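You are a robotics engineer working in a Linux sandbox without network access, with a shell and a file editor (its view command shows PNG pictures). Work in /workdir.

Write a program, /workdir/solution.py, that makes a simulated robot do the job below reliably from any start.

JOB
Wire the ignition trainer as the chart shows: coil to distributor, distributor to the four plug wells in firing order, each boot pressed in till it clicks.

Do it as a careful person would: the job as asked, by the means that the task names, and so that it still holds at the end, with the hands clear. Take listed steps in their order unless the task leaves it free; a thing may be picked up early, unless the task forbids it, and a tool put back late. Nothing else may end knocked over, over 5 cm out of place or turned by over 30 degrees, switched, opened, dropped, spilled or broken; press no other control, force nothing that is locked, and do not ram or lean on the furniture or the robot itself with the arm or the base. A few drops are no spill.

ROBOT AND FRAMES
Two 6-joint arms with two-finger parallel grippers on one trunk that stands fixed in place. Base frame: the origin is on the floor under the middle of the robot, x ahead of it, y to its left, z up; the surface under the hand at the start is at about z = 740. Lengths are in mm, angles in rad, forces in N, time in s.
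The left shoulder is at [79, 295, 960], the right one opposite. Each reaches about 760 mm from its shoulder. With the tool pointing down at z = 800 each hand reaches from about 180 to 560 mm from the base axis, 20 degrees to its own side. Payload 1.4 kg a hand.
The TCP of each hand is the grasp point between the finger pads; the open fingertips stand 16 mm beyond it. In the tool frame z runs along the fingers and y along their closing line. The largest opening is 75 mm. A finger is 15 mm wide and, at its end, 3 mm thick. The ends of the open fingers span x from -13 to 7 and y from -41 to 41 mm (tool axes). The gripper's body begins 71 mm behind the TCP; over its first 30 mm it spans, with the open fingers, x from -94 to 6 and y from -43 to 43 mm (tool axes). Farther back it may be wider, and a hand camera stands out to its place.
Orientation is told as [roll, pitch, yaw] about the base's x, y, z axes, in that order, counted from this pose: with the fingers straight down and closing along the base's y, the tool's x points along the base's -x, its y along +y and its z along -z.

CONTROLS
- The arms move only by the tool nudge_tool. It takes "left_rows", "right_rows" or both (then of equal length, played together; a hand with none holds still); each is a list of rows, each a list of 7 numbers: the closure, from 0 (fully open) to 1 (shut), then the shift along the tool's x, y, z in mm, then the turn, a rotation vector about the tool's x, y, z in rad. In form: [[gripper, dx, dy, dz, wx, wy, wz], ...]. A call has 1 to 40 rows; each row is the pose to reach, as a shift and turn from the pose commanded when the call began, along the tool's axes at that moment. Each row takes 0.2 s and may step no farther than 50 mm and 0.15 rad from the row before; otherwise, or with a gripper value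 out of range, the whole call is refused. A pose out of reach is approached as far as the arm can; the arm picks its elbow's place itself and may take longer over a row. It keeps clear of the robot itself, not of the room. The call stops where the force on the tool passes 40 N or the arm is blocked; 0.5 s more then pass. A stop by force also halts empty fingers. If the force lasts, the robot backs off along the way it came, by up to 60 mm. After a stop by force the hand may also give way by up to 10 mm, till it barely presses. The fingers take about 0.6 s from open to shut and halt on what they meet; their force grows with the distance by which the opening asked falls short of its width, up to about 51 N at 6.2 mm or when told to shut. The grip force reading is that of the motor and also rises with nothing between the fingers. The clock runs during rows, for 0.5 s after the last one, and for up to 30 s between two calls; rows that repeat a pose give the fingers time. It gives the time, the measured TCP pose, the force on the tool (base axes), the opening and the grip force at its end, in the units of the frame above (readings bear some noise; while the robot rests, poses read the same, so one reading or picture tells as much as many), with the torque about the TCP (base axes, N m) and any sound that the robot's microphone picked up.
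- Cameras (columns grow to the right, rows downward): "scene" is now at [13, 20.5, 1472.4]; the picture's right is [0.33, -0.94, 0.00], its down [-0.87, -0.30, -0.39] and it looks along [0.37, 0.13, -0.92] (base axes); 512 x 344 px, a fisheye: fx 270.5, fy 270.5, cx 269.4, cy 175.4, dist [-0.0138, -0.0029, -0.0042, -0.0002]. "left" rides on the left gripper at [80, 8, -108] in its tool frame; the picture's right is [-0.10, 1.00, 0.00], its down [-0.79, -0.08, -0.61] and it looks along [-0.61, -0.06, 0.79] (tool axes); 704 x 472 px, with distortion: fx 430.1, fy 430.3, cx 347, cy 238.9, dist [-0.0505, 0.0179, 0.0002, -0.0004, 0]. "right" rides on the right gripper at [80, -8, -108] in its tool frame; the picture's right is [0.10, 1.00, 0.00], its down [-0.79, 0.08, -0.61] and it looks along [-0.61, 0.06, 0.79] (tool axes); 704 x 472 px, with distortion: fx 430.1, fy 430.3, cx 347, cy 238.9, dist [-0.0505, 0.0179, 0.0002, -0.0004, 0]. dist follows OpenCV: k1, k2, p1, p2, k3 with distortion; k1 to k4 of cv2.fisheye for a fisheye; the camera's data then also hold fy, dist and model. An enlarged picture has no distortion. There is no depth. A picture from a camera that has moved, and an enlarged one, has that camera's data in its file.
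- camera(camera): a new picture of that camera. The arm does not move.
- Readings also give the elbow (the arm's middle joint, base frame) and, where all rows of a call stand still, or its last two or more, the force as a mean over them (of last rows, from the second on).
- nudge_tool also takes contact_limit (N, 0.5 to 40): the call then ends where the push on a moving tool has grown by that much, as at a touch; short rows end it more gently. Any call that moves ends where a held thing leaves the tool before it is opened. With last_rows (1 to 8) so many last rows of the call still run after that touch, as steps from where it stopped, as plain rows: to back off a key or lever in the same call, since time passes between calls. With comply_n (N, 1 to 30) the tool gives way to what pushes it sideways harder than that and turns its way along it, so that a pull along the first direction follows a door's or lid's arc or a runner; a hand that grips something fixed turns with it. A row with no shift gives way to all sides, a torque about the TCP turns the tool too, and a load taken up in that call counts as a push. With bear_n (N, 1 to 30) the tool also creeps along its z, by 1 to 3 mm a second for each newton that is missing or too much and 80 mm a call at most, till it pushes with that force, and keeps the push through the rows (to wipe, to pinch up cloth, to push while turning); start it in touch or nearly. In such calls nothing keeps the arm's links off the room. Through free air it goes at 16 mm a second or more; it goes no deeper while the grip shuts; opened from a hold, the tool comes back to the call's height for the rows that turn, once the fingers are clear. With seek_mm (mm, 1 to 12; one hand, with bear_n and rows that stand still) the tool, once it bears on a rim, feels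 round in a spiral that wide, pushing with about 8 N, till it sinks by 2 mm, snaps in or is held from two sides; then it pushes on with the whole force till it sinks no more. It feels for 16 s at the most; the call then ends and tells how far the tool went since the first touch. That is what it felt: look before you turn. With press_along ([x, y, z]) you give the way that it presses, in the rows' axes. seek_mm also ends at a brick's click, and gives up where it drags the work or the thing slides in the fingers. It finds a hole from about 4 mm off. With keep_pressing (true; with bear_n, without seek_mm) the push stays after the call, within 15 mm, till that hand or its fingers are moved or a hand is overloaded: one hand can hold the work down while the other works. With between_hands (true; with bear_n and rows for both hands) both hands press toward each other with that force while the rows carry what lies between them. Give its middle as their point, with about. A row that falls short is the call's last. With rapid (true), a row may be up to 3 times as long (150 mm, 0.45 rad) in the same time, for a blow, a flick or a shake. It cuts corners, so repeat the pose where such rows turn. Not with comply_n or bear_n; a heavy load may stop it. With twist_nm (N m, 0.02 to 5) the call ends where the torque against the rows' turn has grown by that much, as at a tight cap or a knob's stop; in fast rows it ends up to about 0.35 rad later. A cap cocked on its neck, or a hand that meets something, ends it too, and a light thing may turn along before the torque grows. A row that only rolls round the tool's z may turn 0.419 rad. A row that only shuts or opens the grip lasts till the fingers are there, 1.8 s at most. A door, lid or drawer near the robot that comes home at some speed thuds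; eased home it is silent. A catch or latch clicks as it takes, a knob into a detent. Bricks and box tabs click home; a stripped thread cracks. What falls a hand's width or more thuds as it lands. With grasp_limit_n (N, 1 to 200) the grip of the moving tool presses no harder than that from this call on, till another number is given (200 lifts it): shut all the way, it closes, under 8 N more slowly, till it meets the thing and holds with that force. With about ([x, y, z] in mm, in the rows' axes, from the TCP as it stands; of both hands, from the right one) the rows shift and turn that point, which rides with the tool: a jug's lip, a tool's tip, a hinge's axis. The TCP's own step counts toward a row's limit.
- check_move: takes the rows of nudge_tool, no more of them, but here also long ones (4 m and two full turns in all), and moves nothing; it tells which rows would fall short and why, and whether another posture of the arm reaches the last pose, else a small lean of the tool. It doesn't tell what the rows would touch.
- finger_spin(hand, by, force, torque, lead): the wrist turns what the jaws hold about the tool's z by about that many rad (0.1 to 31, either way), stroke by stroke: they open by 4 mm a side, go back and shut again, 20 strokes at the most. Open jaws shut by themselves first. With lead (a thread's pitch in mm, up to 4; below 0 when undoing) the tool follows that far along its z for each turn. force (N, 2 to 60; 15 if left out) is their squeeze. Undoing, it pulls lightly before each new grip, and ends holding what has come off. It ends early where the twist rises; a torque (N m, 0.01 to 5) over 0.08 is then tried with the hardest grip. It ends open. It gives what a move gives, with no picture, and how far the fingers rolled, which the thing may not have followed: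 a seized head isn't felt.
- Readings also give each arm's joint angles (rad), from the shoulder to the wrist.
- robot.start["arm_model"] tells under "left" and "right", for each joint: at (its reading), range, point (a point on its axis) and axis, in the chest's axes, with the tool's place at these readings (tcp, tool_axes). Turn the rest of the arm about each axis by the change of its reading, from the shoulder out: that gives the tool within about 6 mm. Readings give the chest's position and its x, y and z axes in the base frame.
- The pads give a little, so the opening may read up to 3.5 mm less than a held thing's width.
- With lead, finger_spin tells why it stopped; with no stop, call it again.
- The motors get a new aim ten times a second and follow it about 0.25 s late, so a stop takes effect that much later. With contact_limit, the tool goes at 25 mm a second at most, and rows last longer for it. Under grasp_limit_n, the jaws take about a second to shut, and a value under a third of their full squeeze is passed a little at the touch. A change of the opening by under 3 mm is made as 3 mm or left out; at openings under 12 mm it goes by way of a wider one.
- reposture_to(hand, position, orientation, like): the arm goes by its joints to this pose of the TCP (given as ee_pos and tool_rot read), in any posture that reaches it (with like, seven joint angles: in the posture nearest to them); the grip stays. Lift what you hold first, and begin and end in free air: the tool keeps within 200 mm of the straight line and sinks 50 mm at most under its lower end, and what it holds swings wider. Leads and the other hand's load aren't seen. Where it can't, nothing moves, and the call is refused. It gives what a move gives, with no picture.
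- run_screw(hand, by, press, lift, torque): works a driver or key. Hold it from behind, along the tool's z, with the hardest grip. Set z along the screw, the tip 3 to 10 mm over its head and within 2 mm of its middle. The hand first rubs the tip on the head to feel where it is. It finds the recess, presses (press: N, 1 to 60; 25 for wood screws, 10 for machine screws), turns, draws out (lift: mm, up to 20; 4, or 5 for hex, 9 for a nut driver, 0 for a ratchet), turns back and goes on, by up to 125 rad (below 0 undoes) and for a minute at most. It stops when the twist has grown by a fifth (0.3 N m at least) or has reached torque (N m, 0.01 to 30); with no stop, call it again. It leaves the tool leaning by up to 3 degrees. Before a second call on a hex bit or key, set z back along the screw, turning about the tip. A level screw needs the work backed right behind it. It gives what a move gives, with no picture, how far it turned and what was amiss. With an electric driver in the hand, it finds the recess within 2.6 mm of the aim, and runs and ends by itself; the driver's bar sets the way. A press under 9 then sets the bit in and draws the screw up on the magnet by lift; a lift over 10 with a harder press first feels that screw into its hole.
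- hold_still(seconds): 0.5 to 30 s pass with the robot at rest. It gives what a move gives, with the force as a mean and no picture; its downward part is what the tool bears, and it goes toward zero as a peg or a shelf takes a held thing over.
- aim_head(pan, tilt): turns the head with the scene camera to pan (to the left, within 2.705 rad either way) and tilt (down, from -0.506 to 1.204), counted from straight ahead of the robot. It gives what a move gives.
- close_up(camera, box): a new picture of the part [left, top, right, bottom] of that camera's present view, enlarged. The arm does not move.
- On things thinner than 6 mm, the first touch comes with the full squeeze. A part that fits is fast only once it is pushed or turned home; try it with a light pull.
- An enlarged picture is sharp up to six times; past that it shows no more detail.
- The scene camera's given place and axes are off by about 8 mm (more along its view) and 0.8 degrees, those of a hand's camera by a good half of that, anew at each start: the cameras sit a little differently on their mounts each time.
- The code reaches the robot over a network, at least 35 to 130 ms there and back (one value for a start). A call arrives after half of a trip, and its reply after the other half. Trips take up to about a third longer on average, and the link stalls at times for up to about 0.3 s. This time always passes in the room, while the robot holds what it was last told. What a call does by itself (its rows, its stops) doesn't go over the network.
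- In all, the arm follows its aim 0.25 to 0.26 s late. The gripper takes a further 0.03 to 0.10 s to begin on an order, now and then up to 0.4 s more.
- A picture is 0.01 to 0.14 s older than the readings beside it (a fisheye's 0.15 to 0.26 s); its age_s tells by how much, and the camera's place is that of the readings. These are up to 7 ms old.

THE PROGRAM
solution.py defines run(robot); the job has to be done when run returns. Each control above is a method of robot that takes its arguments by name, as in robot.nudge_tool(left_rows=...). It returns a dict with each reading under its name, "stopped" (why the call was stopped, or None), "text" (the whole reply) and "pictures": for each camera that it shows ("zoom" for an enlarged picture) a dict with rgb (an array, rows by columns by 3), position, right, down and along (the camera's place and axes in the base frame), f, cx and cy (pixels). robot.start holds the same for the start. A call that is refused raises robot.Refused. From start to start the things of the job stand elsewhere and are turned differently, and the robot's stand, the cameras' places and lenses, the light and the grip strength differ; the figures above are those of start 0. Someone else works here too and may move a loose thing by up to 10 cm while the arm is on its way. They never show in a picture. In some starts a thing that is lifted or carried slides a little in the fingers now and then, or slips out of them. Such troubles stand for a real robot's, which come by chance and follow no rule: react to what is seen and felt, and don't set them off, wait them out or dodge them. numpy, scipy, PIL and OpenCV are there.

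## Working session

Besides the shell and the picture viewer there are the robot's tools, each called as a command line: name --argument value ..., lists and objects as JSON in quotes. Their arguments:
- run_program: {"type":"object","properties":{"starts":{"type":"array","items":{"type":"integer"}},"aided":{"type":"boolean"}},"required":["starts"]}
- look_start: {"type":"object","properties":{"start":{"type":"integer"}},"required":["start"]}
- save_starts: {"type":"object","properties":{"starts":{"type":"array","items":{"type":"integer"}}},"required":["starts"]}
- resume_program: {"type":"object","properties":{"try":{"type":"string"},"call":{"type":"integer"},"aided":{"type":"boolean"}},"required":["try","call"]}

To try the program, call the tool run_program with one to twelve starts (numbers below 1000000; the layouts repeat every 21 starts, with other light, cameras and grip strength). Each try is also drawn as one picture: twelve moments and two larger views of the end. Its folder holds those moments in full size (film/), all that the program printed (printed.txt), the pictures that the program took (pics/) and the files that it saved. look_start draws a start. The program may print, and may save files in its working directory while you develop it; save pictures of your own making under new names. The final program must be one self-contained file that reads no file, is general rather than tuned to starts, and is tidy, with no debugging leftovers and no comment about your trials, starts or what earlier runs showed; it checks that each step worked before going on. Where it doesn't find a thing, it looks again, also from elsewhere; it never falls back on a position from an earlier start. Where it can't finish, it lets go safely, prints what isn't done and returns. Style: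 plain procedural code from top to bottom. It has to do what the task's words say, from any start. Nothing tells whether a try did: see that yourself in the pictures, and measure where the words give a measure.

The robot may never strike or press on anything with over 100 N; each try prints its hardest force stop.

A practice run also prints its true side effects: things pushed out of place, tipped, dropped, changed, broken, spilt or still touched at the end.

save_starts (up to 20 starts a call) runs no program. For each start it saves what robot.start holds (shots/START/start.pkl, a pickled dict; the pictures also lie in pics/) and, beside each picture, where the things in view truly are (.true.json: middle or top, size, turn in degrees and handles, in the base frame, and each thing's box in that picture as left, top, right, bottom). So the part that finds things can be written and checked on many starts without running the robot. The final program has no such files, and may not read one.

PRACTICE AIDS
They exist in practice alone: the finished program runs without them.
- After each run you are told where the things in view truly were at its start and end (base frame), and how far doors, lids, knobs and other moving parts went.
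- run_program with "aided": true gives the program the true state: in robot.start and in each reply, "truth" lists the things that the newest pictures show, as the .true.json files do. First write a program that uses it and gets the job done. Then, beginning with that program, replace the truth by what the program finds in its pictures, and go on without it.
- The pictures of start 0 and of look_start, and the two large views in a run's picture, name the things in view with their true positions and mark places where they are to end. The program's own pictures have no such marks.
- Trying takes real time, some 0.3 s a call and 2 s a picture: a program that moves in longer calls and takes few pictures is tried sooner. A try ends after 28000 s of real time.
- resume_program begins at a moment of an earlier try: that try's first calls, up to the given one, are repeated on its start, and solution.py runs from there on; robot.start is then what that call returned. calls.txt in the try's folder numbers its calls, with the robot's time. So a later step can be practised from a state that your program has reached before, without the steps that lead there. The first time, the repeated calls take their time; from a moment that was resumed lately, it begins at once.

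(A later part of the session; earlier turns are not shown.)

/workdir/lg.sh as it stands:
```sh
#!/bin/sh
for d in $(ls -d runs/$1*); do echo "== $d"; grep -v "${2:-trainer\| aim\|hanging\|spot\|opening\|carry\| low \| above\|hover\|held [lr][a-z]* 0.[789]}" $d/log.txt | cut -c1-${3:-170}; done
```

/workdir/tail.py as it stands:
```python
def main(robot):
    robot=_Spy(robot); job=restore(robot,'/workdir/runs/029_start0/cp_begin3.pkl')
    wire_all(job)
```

resume_program --try "029_start0" --call 184

```text
start 0: the program ran to its end; ended at 589 s after 114 calls; force stops 0; side effects: ig three b is still touched; ig three lead is still touched; picture: runs/030_start0/film.png
truly, at the start (base frame, mm): blue coil lead middle [303.0, 210.0, 745.0]; short boot middle [275.0, 355.0, 749.0], turned 11.0 degrees; short boot middle [331.0, 65.0, 749.0], turned -170.0 degrees; shortest red lead middle [343.0, -200.0, 745.0]; short boot middle [338.0, -33.0, 749.0], turned 3.0 degrees; long boot middle [350.0, -378.0, 749.0], turned -178.0 degrees; short red lead middle [272.0, 0.0, 747.0]; short boot middle [202.0, 198.0, 749.0], turned 13.0 degrees; long boot middle [298.0, -220.0, 749.0], turned -180.0 degrees; long red lead middle [251.0, -10.0, 744.0]; short boot middle [246.0, 262.0, 749.0], turned 2.0 degrees; long boot middle [255.0, -293.0, 749.0], turned -179.0 degrees; longest red lead middle [216.0, 82.0, 744.0]; short boot middle [220.0, 404.0, 749.0], turned 144.0 degrees; long boot middle [212.0, -251.0, 749.0], turned -1.0 degrees; wiring chart middle [676.0, 24.0, 873.0], turned -102.0 degrees
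truly, at the end (base frame, mm): blue coil lead middle [447.0, 228.0, 935.0]; short boot middle [445.0, 277.0, 851.0], turned -26.0 degrees; shortest red lead middle [436.0, 95.0, 924.0]; long boot middle [445.0, 47.0, 812.0], turned -126.0 degrees; short red lead middle [335.0, -28.0, 745.0]; short boot middle [355.0, 184.0, 749.0], turned 164.0 degrees; long boot middle [321.0, -251.0, 749.0], turned -1.0 degrees; long red lead middle [315.0, -2.0, 1150.0]; short boot middle [295.0, 53.0, 895.0], turned -13.0 degrees; long boot middle [357.0, -177.0, 1276.0], turned -153.0 degrees; longest red lead middle [222.0, 82.0, 744.0]; short boot middle [219.0, 403.0, 749.0], turned -179.0 degrees; long boot middle [212.0, -251.0, 749.0], turned 173.0 degrees; wiring chart middle [676.0, 24.0, 873.0], turned -102.0 degrees
truly, parts that move: brown kit box inner wall turns from 90 (shut) to 0 (open) degrees: -0 at the start, -0 to -0 on the way, -0 at the end
EXCEPTION
```

```bash
cd /workdir; ./lg.sh 030
```

```text
== runs/030_start0
 184 STEP lead 3 [] 336.8 
 184 CHECKPOINT begin3184 
 191 survey ['l0.9:20.9', 's0.9:21.0', 'l0.9:31.0', 's0.9:31.0', 'l0.9:40.9', 's0.8:41.0'] [k0]
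 191 option right long [ 303.36 -250.67  749.02] 2.02 0.91 0.89 0.13 
 191 option left short [195.79 218.01 748.97] 3.63 0.98 0.87 0.42 
 191 option right long [ 216.57 -281.68  749.  ] 13.05 0.06 0.88 0.17 
 194 lying right 0.96 [-0.06  1.09  1.82] [ 0.01 -1.    0.02] [ 0.02 -1.    0.  ] [k1]
 196 at grip [ 0.99  0.22 -3.81] [-0.  0. -0.] 
 198 lay 0.5 [ 323.74 -236.48  762.13] [ 0.   -0.5  -0.87] 118.0 
 198 hoist 0.37 [ 370.16  -73.08 1121.21] [ 0.27 -0.96  0.  ] [ 0.71 -0.02 -0.7 ] 
 203 STEP lead 3 [] 386.9 
 203 CHECKPOINT begin3203 
 209 survey ['l0.9:21.0', 'l0.9:31.0', 'l0.9:41.0', 's0.8:21.0', 's0.9:31.0', 's0.8:41.0'] [k2]
 209 option right long [ 260.87 -323.51  749.02] 1.88 0.98 0.92 0.17 
 209 option left short [257.22 283.82 749.  ] 2.14 0.98 0.89 0.2 
 212 lying right 0.92 [-0.23  0.71  1.87] [ 0.02 -1.    0.02] [ 0.02 -1.    0.  ] [k3]
 214 at grip [ 0.15  0.41 -4.18] [-0.  0. -0.] 
 216 STEP lead 3 ['right'] 412.7 
 217 hoist 0.5 [ 359.06 -170.03 1281.64] [ 0.27 -0.96  0.  ] [ 0.91 -0.13 -0.39] 
 220 grip right 17.26 -2.85 
 229 final [316.38  -2.9  875.38] [ 0.01  0.06 -1.  ] 
 231 at grip [-1.13 -0.1   0.81] [ 0. -0. -0.] 
 235 TROUBLE the left hand has missed a boot [k9]
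 235 STEP lead 3 ['right'] 453.1 
 237 hoist 0.5 [ 352.63 -173.55 1284.6 ] [ 0.27 -0.96  0.  ] [ 0.93 -0.03 -0.36] 
 240 grip right 17.55 -2.95 
 249 final [295.97 -10.62 877.82] [ 0.01  0.06 -1.  ] 
 252 at grip [ 0.5  -1.83 -0.55] [ 0.  0. -0.] 
 256 TROUBLE the left hand has missed a boot [k15]
 256 STEP lead 3 ['right'] 498.7 
 258 hoist 0.5 [ 352.4  -173.43 1284.67] [ 0.27 -0.96  0.  ] [ 0.93 -0.04 -0.36] 
 261 grip right 16.99 -2.79 
 270 final [296.4   -6.32 877.79] [ 0.01  0.06 -1.  ] 
 273 at grip [ 1.    0.35 -0.3 ] [0. 0. 0.] 
 277 TROUBLE the left hand has missed a boot [k21]
 277 STEP lead 3 ['right'] 543.8 
 279 hoist 0.5 [ 352.82 -173.4  1284.39] [ 0.27 -0.96  0.  ] [ 0.93 -0.04 -0.36] 
 282 grip right 16.54 -2.65 
 291 final [294.15 -10.12 879.37] [ 0.01  0.07 -1.  ] 
 294 at grip [ 0.24 -0.5   0.04] [0. 0. 0.] 
 298 TROUBLE the left hand has missed a boot [k27]
 298 Traceback (most recent call last):
  File "solution.py", line 1726, in run
    try: main(robot)
         ~~~~^^^^^^^
  File "solution.py", line 1737, in main
    wire_all(job)
    ~~~~~~~~^^^^^
  File "solution.py", line 1684, in wire_all
    advance(job, lead)
    ~~~~~~~^^^^^^^^^^^
  File "solution.py", line 1667, in advance
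    take_other_end(job, lead, holders[0])
    ~~~~~~~~~~~~~~^^^^^^^^^^^^^^^^^^^^^^^
  File "solution.py", line 1612, in take_other_end
    ~~~~~~~~~~~~^^^^^^^^^^^^^^^^^
    close_on(job, hand, boot, approach, slant)
    ~~~~~~~~^^^^^^^^^^^^^^^^^^^^^^^^^^^^^^^^^^
  File "solution.py", line 1187, in close_on
    raise Trouble(f"the {hand} hand has missed a boot")
<run_path>.Trouble: the left hand has missed a boot
 
```

```bash
cd /workdir && ls && wc -l parts/* 2>/dev/null; cat build.sh; cat res.sh; cat lg.sh; cat kv.py
```

```text
P.py
__pycache__
am.py
ba.py
ba2.pkl
ba2.py
ba3.py
build.sh
dev.py
devlog.py
edge.py
g.pkl
kv.py
lg.sh
lib.py
mont.py
parts
pics
res.sh
rr.sh
runs
s1.py
s10.py
s11.py
s12.py
s13.py
s14.py
s15.py
s16.py
s17.py
s18.py
s19.py
s2.py
s20.py
s21.py
s22.py
s3.py
s4.py
s5.py
s6.py
s7.py
s8.pkl
s8.py
s9.py
sc.py
shots
solution.py
start0
survey_tail.py
t1.py
t10.py
t2.py
t3.py
t4.py
t5.py
t6.py
t7.py
t8.py
t9.py
tail.py
tr.py
v
  162 parts/10_base.py
  194 parts/20_cams.py
  105 parts/25_hand.py
  101 parts/30_trainer.py
  118 parts/35_boots.py
  272 parts/40_motion.py
   63 parts/50_setup.py
  120 parts/55_look.py
  224 parts/60_take.py
  161 parts/70_plug.py
  171 parts/80_job.py
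 1691 total
#!/bin/sh
# build.sh tail.py : dev build
cat parts/[0-9]*.py devlog.py $1 > solution.py
#!/bin/sh
# res.sh RUN CP : build a dev program that resumes from a checkpoint
f=$(ls /workdir/runs/$1*/cp_$2*.pkl | head -1)
cat > tail.py <<EOT
def main(robot):
    robot=_Spy(robot); job=restore(robot,'$f')
    ${3:-wire_all(job)}
EOT
./build.sh tail.py; python -c "
import pickle;print('$f',pickle.load(open('$f','rb'))[0])"; python -m py_compile solution.py
#!/bin/sh
for d in $(ls -d runs/$1*); do echo "== $d"; grep -v "${2:-trainer\| aim\|hanging\|spot\|opening\|carry\| low \| above\|hover\|held [lr][a-z]* 0.[789]}" $d/log.txt | cut -c1-${3:-170}; done
from P import *
import sys
run=glob.glob(f'/workdir/runs/{sys.argv[1]}*')[0]; ims=[]
for k in sys.argv[2:]:
    o=load(f'{run}/k{k}.pkl'); o=o if isinstance(o,(list,tuple)) else [o]
    cams=[c for c in o if isinstance(c,dict)]; rest=[c for c in o if not isinstance(c,dict)]
    for c in cams:
        im=c['rgb'][...,::-1].copy()
        for b in rest:
            if isinstance(b,np.ndarray): overlay(c,b,1,(0,255,255),im)
            elif b is not None: overlay(c,boot_outline(b,c['position']),1,(0,255,0),im)
        ims.append(label(im,k))
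n=len(ims); sheet(ims,min(n,3) if n!=4 else 2,width=600 if n>2 else 704)
```

```bash
cd /workdir && ./lg.sh 030 xxx 200 | tail -120
```

```text
== runs/030_start0
 184 STEP lead 3 [] 336.8 
 184 CHECKPOINT begin3184 
 191 survey ['l0.9:20.9', 's0.9:21.0', 'l0.9:31.0', 's0.9:31.0', 'l0.9:40.9', 's0.8:41.0'] [k0]
 191 option right long [ 303.36 -250.67  749.02] 2.02 0.91 0.89 0.13 
 191 option left short [195.79 218.01 748.97] 3.63 0.98 0.87 0.42 
 191 option right long [ 216.57 -281.68  749.  ] 13.05 0.06 0.88 0.17 
 194 lying right 0.96 [-0.06  1.09  1.82] [ 0.01 -1.    0.02] [ 0.02 -1.    0.  ] [k1]
 196 at grip [ 0.99  0.22 -3.81] [-0.  0. -0.] 
 197 opening 10.5 51.1 
 198 lay 0.5 [ 323.74 -236.48  762.13] [ 0.   -0.5  -0.87] 118.0 
 198 hoist 0.37 [ 370.16  -73.08 1121.21] [ 0.27 -0.96  0.  ] [ 0.71 -0.02 -0.7 ] 
 203 STEP lead 3 [] 386.9 
 203 CHECKPOINT begin3203 
 209 survey ['l0.9:21.0', 'l0.9:31.0', 'l0.9:41.0', 's0.8:21.0', 's0.9:31.0', 's0.8:41.0'] [k2]
 209 option right long [ 260.87 -323.51  749.02] 1.88 0.98 0.92 0.17 
 209 option left short [257.22 283.82 749.  ] 2.14 0.98 0.89 0.2 
 212 lying right 0.92 [-0.23  0.71  1.87] [ 0.02 -1.    0.02] [ 0.02 -1.    0.  ] [k3]
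 214 at grip [ 0.15  0.41 -4.18] [-0.  0. -0.] 
 215 opening 10.5 51.4 
 216 STEP lead 3 ['right'] 412.7 
 217 hoist 0.5 [ 359.06 -170.03 1281.64] [ 0.27 -0.96  0.  ] [ 0.91 -0.13 -0.39] 
 220 held right 0.7 [32.96  1.26 32.11] 65.74 -0.01 0.49 10.5 [k4]
 220 grip right 17.26 -2.85 
 223 spot 0.98 [-4.1  -8.22  4.45] [ 0.01  0.05 -1.  ] [k5]
 225 spot 0.97 [0.46 5.22 0.9 ] [ 0.01  0.06 -1.  ] [k6]
 225 hanging 0.0 440.6 
 227 spot 0.98 [0.44 5.16 0.9 ] [ 0.01  0.06 -1.  ] [k7]
 227 hanging 0.02 442.1 
 229 spot 0.97 [0.53 5.58 1.  ] [ 0.01  0.06 -1.  ] [k8]
 229 hanging 0.19 443.6 
 229 final [316.38  -2.9  875.38] [ 0.01  0.06 -1.  ] 
 231 at grip [-1.13 -0.1   0.81] [ 0. -0. -0.] 
 232 opening 35.4 50.7 
 235 TROUBLE the left hand has missed a boot [k9]
 235 STEP lead 3 ['right'] 453.1 
 237 hoist 0.5 [ 352.63 -173.55 1284.6 ] [ 0.27 -0.96  0.  ] [ 0.93 -0.03 -0.36] 
 240 held right 0.7 [32.7   1.36 32.7 ] 65.14 -0.01 0.49 10.5 [k10]
 240 grip right 17.55 -2.95 
 243 spot 0.97 [-23.77  -8.69   8.42] [ 0.    0.03 -1.  ] [k11]
 245 spot 0.98 [-0.24 -1.4  -0.44] [ 0.01  0.06 -1.  ] [k12]
 245 hanging 0.0 484.4 
 247 spot 0.98 [-0.36 -2.76 -0.8 ] [ 0.01  0.06 -1.  ] [k13]
 247 hanging 0.58 485.9 
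 249 spot 0.98 [-0.17 -1.63 -0.55] [ 0.01  0.06 -1.  ] [k14]
 249 hanging 0.73 487.3 
 249 final [295.97 -10.62 877.82] [ 0.01  0.06 -1.  ] 
 252 at grip [ 0.5  -1.83 -0.55] [ 0.  0. -0.] 
 253 opening 35.4 51.3 
 256 TROUBLE the left hand has missed a boot [k15]
 256 STEP lead 3 ['right'] 498.7 
 258 hoist 0.5 [ 352.4  -173.43 1284.67] [ 0.27 -0.96  0.  ] [ 0.93 -0.04 -0.36] 
 261 held right 0.72 [32.99  1.33 31.92] 65.64 -0.01 0.49 10.5 [k16]
 261 grip right 16.99 -2.79 
 264 spot 0.97 [-23.15  -3.93   8.24] [-0.    0.04 -1.  ] [k17]
 266 spot 0.98 [-0.41 -2.06 -0.34] [ 0.01  0.06 -1.  ] [k18]
 266 hanging 0.0 529.7 
 268 spot 0.97 [-0.47 -2.05 -0.34] [ 0.01  0.06 -1.  ] [k19]
 268 hanging 0.02 531.3 
 270 spot 0.98 [-0.46 -3.05 -0.65] [ 0.01  0.06 -1.  ] [k20]
 270 hanging 0.63 532.8 
 270 final [296.4   -6.32 877.79] [ 0.01  0.06 -1.  ] 
 273 at grip [ 1.    0.35 -0.3 ] [0. 0. 0.] 
 274 opening 35.0 50.3 
 277 TROUBLE the left hand has missed a boot [k21]
 277 STEP lead 3 ['right'] 543.8 
 279 hoist 0.5 [ 352.82 -173.4  1284.39] [ 0.27 -0.96  0.  ] [ 0.93 -0.04 -0.36] 
 282 held right 0.72 [33.24  1.3  31.24] 66.14 -0.01 0.49 10.5 [k22]
 282 grip right 16.54 -2.65 
 285 spot 0.95 [-24.21  -4.33  10.67] [ 0.    0.05 -1.  ] [k23]
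 287 spot 0.97 [-1.75 -7.19 -1.68] [ 0.01  0.07 -1.  ] [k24]
 287 hanging 0.0 575.0 
 289 spot 0.97 [-1.63 -5.41 -1.2 ] [ 0.01  0.06 -1.  ] [k25]
 289 hanging 0.7 576.6 
 291 spot 0.97 [-1.54 -4.75 -1.01] [ 0.01  0.06 -1.  ] [k26]
 291 hanging 1.12 578.0 
 291 final [294.15 -10.12 879.37] [ 0.01  0.07 -1.  ] 
 294 at grip [ 0.24 -0.5   0.04] [0. 0. 0.] 
 295 opening 33.7 50.8 
 298 TROUBLE the left hand has missed a boot [k27]
 298 Traceback (most recent call last):
  File "solution.py", line 1726, in run
    try: main(robot)
         ~~~~^^^^^^^
  File "solution.py", line 1737, in main
    wire_all(job)
    ~~~~~~~~^^^^^
  File "solution.py", line 1684, in wire_all
    advance(job, lead)
    ~~~~~~~^^^^^^^^^^^
  File "solution.py", line 1667, in advance
    take_other_end(job, lead, holders[0])
    ~~~~~~~~~~~~~~^^^^^^^^^^^^^^^^^^^^^^^
  File "solution.py", line 1612, in take_other_end
    take_hanging(job, hand, boot)
    ~~~~~~~~~~~~^^^^^^^^^^^^^^^^^
  File "solution.py", line 1332, in take_hanging
    close_on(job, hand, boot, approach, slant)
    ~~~~~~~~^^^^^^^^^^^^^^^^^^^^^^^^^^^^^^^^^^
  File "solution.py", line 1187, in close_on
    raise Trouble(f"the {hand} hand has missed a boot")
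<run_path>.Trouble: the left hand has missed a boot
 
```

```bash
cd /workdir && cat parts/10_base.py parts/20_cams.py parts/25_hand.py
```

```text
"""Wire the ignition trainer: coil to distributor, then the plug leads in firing order.

Lengths are in mm and angles in rad. "World" is the base frame as the scene camera sees the
trainer in it. Each arm's readings are tied to the world by an error model that every picture
of its hand camera refines.
"""
import itertools
from types import SimpleNamespace

import cv2
import numpy as np
from scipy import ndimage
from scipy.sparse import coo_matrix
from scipy.sparse.csgraph import dijkstra

SIDE = {"left": 1, "right": -1}
OTHER = {"left": "right", "right": "left"}
X, Y, UP = np.eye(3)
TABLE = 740.0

# The trainer in its own frame: origin under the distributor's middle, x away from the robot.
SOCKETS = {
    "coil": (0, 104, 842), "centre": (0, 0, 848),
    "tower 1": (-25, -25, 834), "tower 3": (-25, 25, 834),
    "tower 4": (25, 25, 834), "tower 2": (25, -25, 834),
    "well 1": (0, -126, 800), "well 2": (0, -214, 800),
    "well 3": (0, -302, 800), "well 4": (0, -390, 800),
}
PLATE = (-72.0, 72.0, -459.7, 153.7, 746.0)  # near, far, right, left, top

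# Boots: length and radius of the nose, and whole length without the strain relief.
BOOTS = {"short": (13.0, 4.0, 43.0), "long": (20.0, 5.5, 64.0)}
BOOT_RADIUS = 9.0

# Leads in the order of the job: the cord's length and the sockets of its two ends.
LEADS = {
    "coil lead": (240.0, "coil", "centre"),
    "lead 1": (280.0, "tower 1", "well 1"),
    "lead 3": (490.0, "tower 3", "well 3"),
    "lead 4": (590.0, "tower 4", "well 4"),
    "lead 2": (370.0, "tower 2", "well 2"),
}


# ---------------------------------------------------------------- geometry

def unit(v):
    v = np.asarray(v, float)
    return v / np.maximum(np.linalg.norm(v, axis=-1, keepdims=True), 1e-9)


def size(v):
    return np.linalg.norm(v, axis=-1)


def turn(w):
    return cv2.Rodrigues(np.asarray(w, float))[0]


def turn_of(R):
    return cv2.Rodrigues(np.ascontiguousarray(R))[0].ravel()


def across(v, axis):
    """The unit part of v that is square to the unit vector axis."""
    return unit(v - axis * np.sum(v * axis, -1, keepdims=True))


def heading(angle):
    return np.array([np.cos(angle), np.sin(angle), 0.0])


POINTING_DOWN = np.diag([-1.0, 1.0, -1.0])


def tool_axes(azimuth, tilt):
    """A tool that is swung up from straight down toward the azimuth, its camera underneath."""
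    return turn(azimuth * UP) @ turn(-tilt * Y) @ POINTING_DOWN


# ---------------------------------------------------------------- kinematics

JOINT_LOW = np.array([-2.583, -1.535, 0.035, -1.535, 0.035, -2.059])
JOINT_HIGH = np.array([3.019, 2.059, 3.054, 1.535, 3.106, 2.059])
UPPER_ARM, FOREARM, WRIST_LINK = 264.0, 252.24, 74.0
WRIST_TO_TCP = np.array([44.0, 0.0, 166.3])


def about(axis, angle):
    """Rotations about a unit axis by one or many angles."""
    K, angle = np.cross(np.eye(3), axis), np.asarray(angle)[..., None, None]
    return np.eye(3) + np.sin(angle) * K + (1 - np.cos(angle)) * (K @ K)


def chain(hand, q):
    """The tool's place and axes, and the joints' places and axes, for one or many postures."""
    s, q = SIDE[hand], np.moveaxis(q, -1, 0)
    R = about(UP, -s * q[0])
    p = (60, 300 * s, 960) + 20 * R[..., 0]
    points, axes = [p - 20 * R[..., 0]], [-s * R[..., 2]]
    for angle, link in ((q[1], (0, 0, UPPER_ARM)), (q[2] - np.pi / 2, (245, 0, 60)),
                        (q[3], (WRIST_LINK, 0, 0))):
        points.append(p)
        axes.append(R[..., 1])
        R = R @ about(Y, angle)
        p = p + R @ link
    axes.append(s * R[..., 2])
    R = R @ about(UP, s * (q[4] - np.pi / 2))
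    axes.append(-s * R[..., 0])
    R = R @ about(X, -s * q[5]) @ about(Y, np.pi / 2)
    return p + R @ WRIST_TO_TCP, R, np.stack(points + [p, p], -2), np.stack(axes, -2)


def solve(hand, p, R, offsets=0.0):
    """Joint angles for one or many tool poses, and how far (rad) they stay from any limit."""
    s = SIDE[hand]
    x, y, z = R[..., 0], R[..., 1], R[..., 2]
    wrist = p - R @ WRIST_TO_TCP - (60, 300 * s, 960)
    azimuth = np.arctan2(wrist[..., 1], wrist[..., 0])
    out = np.stack([np.cos(azimuth), np.sin(azimuth), 0 * azimuth], -1)
    slope = np.arctan2(z[..., 2], np.sum(z * out, -1))
    slope = np.where(slope > np.pi / 2, slope - 2 * np.pi, slope)
    swing = np.arcsin(np.clip(np.sum(z * np.cross(UP, out), -1), -1, 1))
    normal = np.cos(slope)[..., None] * UP - np.sin(slope)[..., None] * out
    roll = np.arctan2(np.sum(normal * y, -1), -np.sum(normal * x, -1))
    a = size(wrist[..., :2]) - 20 - WRIST_LINK * np.cos(slope)
    b = wrist[..., 2] - WRIST_LINK * np.sin(slope)
    span, spread = np.hypot(a, b), UPPER_ARM ** 2 - FOREARM ** 2
    upper = np.arctan2(b, a) + np.arccos(np.clip((span + spread / span) / (2 * UPPER_ARM), -1, 1))
    lower = np.arctan2(b, a) - np.arccos(np.clip((span - spread / span) / (2 * FOREARM), -1, 1))
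    lower = lower - np.arctan2(60, 245)
    q = np.stack([-s * azimuth, np.pi / 2 - upper, upper - lower, lower - slope,
                  np.pi / 2 + s * swing, -s * roll], -1)
    room = np.minimum(q - offsets - JOINT_LOW, JOINT_HIGH - q + offsets).min(-1)
    return q, np.minimum(room, (UPPER_ARM + FOREARM - span) / 150)


def read_pose(reply, hand):
    roll, pitch, yaw = reply[hand + "_tool_rot"]
    R = turn(yaw * UP) @ turn(pitch * Y) @ turn(roll * X) @ POINTING_DOWN
    return np.array(reply[hand + "_ee_pos"], float), R


# An arm's error model: offsets of the joints, their sag under the links' weight, a shift of the
# arm's foot, and a shift and turn of the camera on its mount.
ARM_SPREAD = np.r_[[0.03] * 6, 0.002, 0.002, 0.005, 0.005, [9.0] * 3, [4.5, 3.5, 5.5], [0.006] * 3]
LINK_WEIGHTS = np.array([0.0147, 0.0098, 0.0039, 0.0039, 0.0059])  # N m for each mm of lever


def misreading(hand, q, errors):
    """By how much the joints' true angles exceed their readings q."""
    p, R, points, axes = chain(hand, q)
    middles = np.vstack([(points[1:4] + points[2:5]) / 2, points[4], p + R @ (-44, 0, -100)])
    loads = [np.cross(UP, LINK_WEIGHTS[j - 1:] @ (middles[j - 1:] - points[j])) @ axes[j]
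             for j in range(1, 5)]
    return errors[:6] + np.r_[0, errors[6:10] * loads, 0]


def true_tool(hand, q, errors):
    """Where the tool is in the world when the joints read q."""
    p, R = chain(hand, q + misreading(hand, q, errors))[:2]
    return p + errors[10:13], R

# ---------------------------------------------------------------- cameras and outlines

def camera_axes(cam):
    return np.array([cam["right"], cam["down"], cam["along"]], float)


def placed(cam, position, axes):
    return dict(cam, position=position, right=axes[0], down=axes[1], along=axes[2])


def nudged_camera(cam, change):
    """The camera after a shift (the first three values) and a turn about its own place."""
    return placed(cam, cam["position"] + change[:3], camera_axes(cam) @ turn(change[3:6]).T)


def project(cam, points):
    local = (np.asarray(points, float) - cam["position"]) @ camera_axes(cam).T
    flat = local[..., :2] / np.maximum(local[..., 2:], 1.0)
    r2 = np.sum(flat ** 2, -1, keepdims=True)
    k = cam.get("dist")
    if cam.get("model") == "fisheye":
        angle = np.arctan(np.sqrt(r2 + 1e-12))
        flat = flat * angle * np.polyval([*k[::-1], 1], angle ** 2) / np.sqrt(r2 + 1e-12)
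    elif k is not None:
        r2, skew = np.minimum(r2, 2.0), np.array([k[3], k[2]])
        radial = np.polyval([k[4], k[1], k[0], 1], r2)
        flat = flat * (radial + 2 * flat @ skew[:, None]) + r2 * skew
    return flat * (cam["f"], cam.get("fy", cam["f"])) + (cam["cx"], cam["cy"])


def ray(cam, pixels):
    pixels = np.asarray(pixels, float)
    K = np.array([[cam["f"], 0, cam["cx"]], [0, cam.get("fy", cam["f"]), cam["cy"]], [0, 0, 1]])
    undo = cv2.fisheye.undistortPoints if cam.get("model") == "fisheye" else cv2.undistortPoints
    flat = undo(pixels.reshape(-1, 1, 2), K, np.array(cam.get("dist", [0] * 4), float))
    local = np.c_[flat.reshape(-1, 2), np.ones(len(flat))]
    return unit(local @ camera_axes(cam)).reshape(*pixels.shape[:-1], 3)


def at_height(cam, pixels, z):
    d = ray(cam, pixels)
    return cam["position"] + d * (z - cam["position"][2]) / d[..., 2:]


def in_view(cam, pixels, rim=4):
    height, width = cam["rgb"].shape[:2]
    return np.all((pixels > rim) & (pixels < (width - 1 - rim, height - 1 - rim)), -1)


def prepared(picture):
    smooth = cv2.GaussianBlur(picture["rgb"].astype(np.float32), (0, 0), 0.8)
    return dict(picture, smooth=smooth, tones=np.log(smooth + 20))


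def sample(image, pixels):
    grid = pixels.astype(np.float32).reshape(len(pixels), -1, 2)
    values = cv2.remap(image, grid, None, cv2.INTER_LINEAR, borderMode=cv2.BORDER_REPLICATE)
    return values.reshape(*pixels.shape[:-1], *image.shape[2:])


# An outline is an array of samples: place, direction along the edge, outward direction, and the
# way in which the colour's logarithm changes outward (all zero: any change).
DARK = np.array([1, 1, 1]) / 3
RED = np.array([-1, 0.5, 0.5])
BRASS = np.array([-0.4, -0.6, 1])
ANY = np.zeros(3)


def outline(places, along, outward, tone):
    return np.stack(np.broadcast_arrays(places, along, outward, tone), 1)


def arc(centre, radius, tone, angles, u=X, v=Y):
    c, s = np.cos(angles)[:, None], np.sin(angles)[:, None]
    return outline(centre + radius * (c * u + s * v), c * v - s * u, c * u + s * v, tone)


def line(a, b, outward, tone, count):
    a, b = np.array(a, float), np.array(b, float)
    return outline(a + (b - a) * (np.arange(count)[:, None] + 0.5) / count, unit(b - a), outward, tone)


def flanks(eye, a, b, radius, tone, count):
    """The two sides of a cylinder from a to b, as seen from the eye."""
    axis = unit(b - a)
    toward = across(eye - a, axis)
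    lean = radius / max((eye - a) @ toward, 2 * radius)
    sides = [lean * toward + s * np.sqrt(1 - lean ** 2) * np.cross(axis, toward) for s in (1, -1)]
    return np.concatenate([line(a + radius * n, b + radius * n, n, tone, count) for n in sides])


def drawn(cam, edges):
    """An outline's pixels, its outward normals there, and which samples can be seen."""
    pixels, ahead, beside = project(cam, [edges[:, 0], edges[:, 0] + 0.2 * edges[:, 1],
                                          edges[:, 0] + 0.2 * edges[:, 2]])
    normals = unit((ahead - pixels)[:, ::-1] * (1, -1))
    normals *= np.where(np.sum(normals * (beside - pixels), -1) < 0, -1, 1)[:, None]
    seen = in_view(cam, pixels) & ((edges[:, 0] - cam["position"]) @ cam["along"] > 20)
    if "hidden" in cam:
        seen &= sample(cam["hidden"], pixels[:, None])[:, 0] == 0
    return pixels, normals, seen


def contrast(cam, pixels, step, tone):
    change = sample(cam["tones"], pixels + step) - sample(cam["tones"], pixels - step)
    return np.where(tone.any(-1), np.sum(change * tone, -1), 0.6 * size(change))


def snap(cam, edges, reach):
    """For each sample the best edge within reach (px): its pixel, its normal and a weight."""
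    pixels, normals, seen = drawn(cam, edges)
    n, rows = normals[:, None], np.arange(len(edges))
    steps = np.arange(-reach - 0.5, reach + 0.6, 0.5)
    found = contrast(cam, pixels[:, None] + steps[:, None] * n, n, edges[:, None, 3])
    inner = found[:, 1:-1]
    peaks = (inner >= found[:, 2:]) & (inner > found[:, :-2])
    merit = peaks * np.sqrt(np.clip(inner, 0, 0.6)) * np.exp(-0.5 * (steps[1:-1] / reach) ** 2)
    best = merit.argmax(1)
    pixels = pixels + steps[best + 1, None] * normals
    # The edge proper lies where the colour is half way between those of its two sides.
    for _ in range(2):
        colours = sample(cam["smooth"], pixels[:, None] + np.linspace(-2, 2, 9)[:, None] * n)
        jump = colours[:, -1:] - colours[:, :1]
        share = np.sum((colours - colours[:, :1]) * jump, -1) / (np.sum(jump ** 2, -1) + 1e-6)
        offset = 2.25 - 0.5 * np.clip(share, 0, 1).sum(1)
        pixels = pixels + np.clip(offset, -0.7, 0.7)[:, None] * normals
    return pixels, normals, seen * peaks[rows, best] * np.clip((inner[rows, best] - 0.04) / 0.1, 0, 1)


def search(views_of, prior, cov, count=6000):
    """The values, of the many that the prior allows, at which the outlines suit their pictures best.

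    views_of(values) lists pairs of a camera and an outline. Gives the values and their merit."""
    root, dice, parts = np.linalg.cholesky(cov), np.random.default_rng(0), []
    nudged = [views_of(prior + 0.05 * column) for column in root.T]
    for k, (cam, edges) in enumerate(views_of(prior)):
        pixels, normals, seen = drawn(cam, edges)
        seen = np.flatnonzero(seen)[::1 + seen.sum() // 160]
        slopes = np.array([(project(v[k][0], v[k][1][seen, 0]) - pixels[seen]) / 0.05 for v in nudged])
        if len(seen):
            parts.append((cam, pixels[seen, None], normals[seen, None], edges[seen, None, 3], slopes))
    if not parts:
        return prior, 0.0
    slopes = np.concatenate([part[4] for part in parts], 1)
    motion = np.einsum("inc,jnc->ij", slopes, slopes) / slopes.shape[1]
    step = max(np.sqrt(np.trace(motion)) / 6, 2.0)
    draws = 1.2 * dice.standard_normal((count, len(prior)))
    while True:
        merit = np.concatenate([
            np.clip(contrast(cam, pixels + np.einsum("di,inc->ndc", draws, slope), step * normals, tone)
                    / 0.25, -1, 1) for cam, pixels, normals, tone, slope in parts]).mean(0)
        merit -= 0.006 * np.sum(draws ** 2, 1)
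        best = draws[np.argsort(-merit)[:40]]
        if step < 1.6:
            return prior + root @ best[0], merit.max()
        spread = np.linalg.cholesky(np.linalg.inv(2 * np.eye(len(prior)) + 2 * motion / step ** 2))
        draws = (best[:, None] + dice.standard_normal((40, 30, len(prior))) @ spread.T)
        draws, step = np.vstack([best, *draws]), step / 1.5


def support(views, within=1.2):
    """The share of the visible samples that lie on a fitting edge of their picture."""
    hits = total = 0
    for cam, edges in views:
        pixels, _, seen = drawn(cam, edges)
        found, _, weight = snap(cam, edges, 2 * within)
        hits += np.sum(weight * (size(found - pixels) < within))
        total += seen.sum()
    return hits / max(total, 12)


def adjust(views_of, prior, cov, start=None, reaches=(8, 5, 3, 2, 2), noise=0.6):
    """Fit values to pictures: the values, their covariance and the support that they find."""
    x = np.array(prior if start is None else start, float)
    belief, deltas = np.linalg.inv(cov), 0.01 * np.sqrt(np.diag(cov))

    def pixels_at(values):
        return np.concatenate([project(cam, edges[:, 0]) for cam, edges in views_of(values)])

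    for reach in reaches:
        found, normals, weight = (np.concatenate(part) for part in
                                  zip(*[snap(cam, edges, reach) for cam, edges in views_of(x)]))
        pixels = pixels_at(x)
        miss = np.sum((found - pixels) * normals, -1)
        J = np.stack([np.sum((pixels_at(x + d) - pixels) * normals, -1) for d in np.diag(deltas)], 1)
        J, step = J / deltas, np.zeros(len(x))
        for scale in np.linspace(reach, max(noise, reach / 4), 6):
            w = weight / (1 + ((miss - J @ step) / scale) ** 2) ** 2 / max(noise, reach / 3) ** 2
            information = belief + J.T @ (w[:, None] * J)
            step = np.linalg.solve(information, J.T @ (w * miss) + belief @ (prior - x))
        x = x + step
    return x, np.linalg.inv(information), support(views_of(x), 2 * noise)



# ---------------------------------------------------------------- the hand and its camera

# A finger, in tool axes and outward from its inner face: its ridge on the camera's side and the
# slanting edge of its inner face.
FINGER_RIDGE = np.array([(6.5, 3, 16), (6.5, 4, 8), (6.5, 5.6, 0), (6.5, 6.7, -8), (6.5, 12.7, -24),
                         (6.5, 19.5, -40)])
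FINGER_SLANT = np.array([(-4.9, 0, 16), (-8.4, 0, 12), (-14.1, 0, 6), (-20.2, 0, -2), (-29.1, 0, -16),
                         (-41.2, 0, -34)])


def mount(hand, errors=np.zeros(19)):
    """The hand camera's place and axes in the tool's frame."""
    s = SIDE[hand]
    along = unit([-0.609, -0.06 * s, 0.791])
    right = across(np.array([-0.0975 * s, 0.995, 0]), along)
    axes = np.array([right, np.cross(along, right), along])
    return np.array([79.8, 7.8 * s, -108]) + errors[13:16], axes @ turn(errors[16:19]).T


def joints_at_picture(hand, picture):
    place, axes = mount(hand)
    R = camera_axes(picture).T @ axes
    return solve(hand, picture["position"] - R @ place, R)[0]


def hand_camera(hand, picture, errors):
    """The picture with the place and axes that its camera truly had, by the error model."""
    p, R = true_tool(hand, picture["joints"], errors)
    place, axes = mount(hand, errors)
    return placed(picture, p + R @ place, axes @ R.T)


def finger_outline(opening):
    parts = []
    for s in (1, -1):
        ridge, slant = ((edge + (0, opening / 2, 0)) * (1, s, 1) for edge in (FINGER_RIDGE, FINGER_SLANT))
        parts += [line(a, b, s * Y, DARK, 4) for a, b in itertools.pairwise(ridge)]
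        parts += [line(a, b, (UP - X) / 2 - s * Y, DARK, 4) for a, b in itertools.pairwise(slant)]
        parts.append(line(ridge[0] - 2.7 * s * Y, ridge[0] - 0.5 * s * Y, UP, DARK, 4))
    return np.concatenate(parts)


def blotted(cam, bodies, rim):
    """A mask of what convex bodies, given by their corners, hide from the camera."""
    mask = np.zeros(cam["rgb"].shape[:2], np.uint8)
    for corners in bodies:
        hull = cv2.convexHull(np.clip(project(cam, corners), -9000, 9000).astype(np.int32))
        cv2.fillConvexPoly(mask, hull, 1)
        cv2.polylines(mask, [hull], True, 1, rim)
    return mask


def finger_bodies(opening):
    """The fingers, slice by slice, in the tool's frame."""
    ridge = np.vstack([FINGER_RIDGE, (6.5, 27, -64)])
    bodies = []
    for s, (a, b) in itertools.product((1, -1), itertools.pairwise(ridge)):
        corners = [corner for x, y, z in (a, b) for corner in
                   ((x, y, z), (x, 0, z), (np.interp(z, (-64, -2, 16), (-62, -20.2, -4.9)), 0, z))]
        bodies.append((np.array(corners) + (0, opening / 2, 0)) * (1, s, 1))
    return bodies + [np.array(list(itertools.product((7, -94), (-70, 70), (-56, -66))))]


def find_mount(hand, picture, opening, errors, cov):
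    """Refine the camera's mount from the fingers in its picture; also tell how well they fit."""
    edges, picture = finger_outline(opening), dict(picture, hidden=0 * picture["hidden"])

    def views_of(values):
        return [(placed(picture, *mount(hand, np.r_[errors[:13], values])), edges)]

    start = search(views_of, errors[13:], cov[13:, 13:])[0]
    values, spread, fit = adjust(views_of, errors[13:], cov[13:, 13:], start, (5, 3, 2))
    errors, cov = np.r_[errors[:13], values], cov.copy()
    cov[13:, 13:] = spread + np.diag([0.3] * 3 + [0.002] * 3) ** 2
    return errors, cov, fit


PICTURE_NOISE = np.diag([0.8] * 3 + [0.004] * 3) ** 2  # of a camera's pose, beyond the error model


def learn_from(hand, pictures, edges_for, errors, cov):
    """Fit a hand's pictures from one place to outlines in the world, and let the error model follow.

    Gives the fitted camera, the new errors and their covariance, and the fit's support."""
    def change_from(cam, values):
        other = hand_camera(hand, pictures[0], values)
        return np.r_[other["position"] - cam["position"], turn_of(camera_axes(other).T @ camera_axes(cam))]

    def views_of(values):
        moved = nudged_camera(cam, values)
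        return [(placed(picture, moved["position"], camera_axes(moved)), edges) for picture in pictures]

    cam = hand_camera(hand, pictures[0], errors)
    J = np.stack([change_from(cam, errors + d) for d in np.diag(0.01 * ARM_SPREAD)], 1) / (0.01 * ARM_SPREAD)
    S = J @ cov @ J.T + PICTURE_NOISE
    edges = edges_for(cam["position"])
    change = search(views_of, np.zeros(6), S)[0]
    edges = edges_for(cam["position"] + change[:3])
    change, spread, fit = adjust(views_of, np.zeros(6), S, change, (6, 4, 2.5, 2), 0.8)
    gain = cov @ J.T @ np.linalg.inv(S)
    learnt = errors + gain @ change
    learnt += gain @ (J @ (learnt - errors) - change_from(cam, learnt))
    return nudged_camera(cam, change), learnt, cov - gain @ (S - spread) @ gain.T, fit
```

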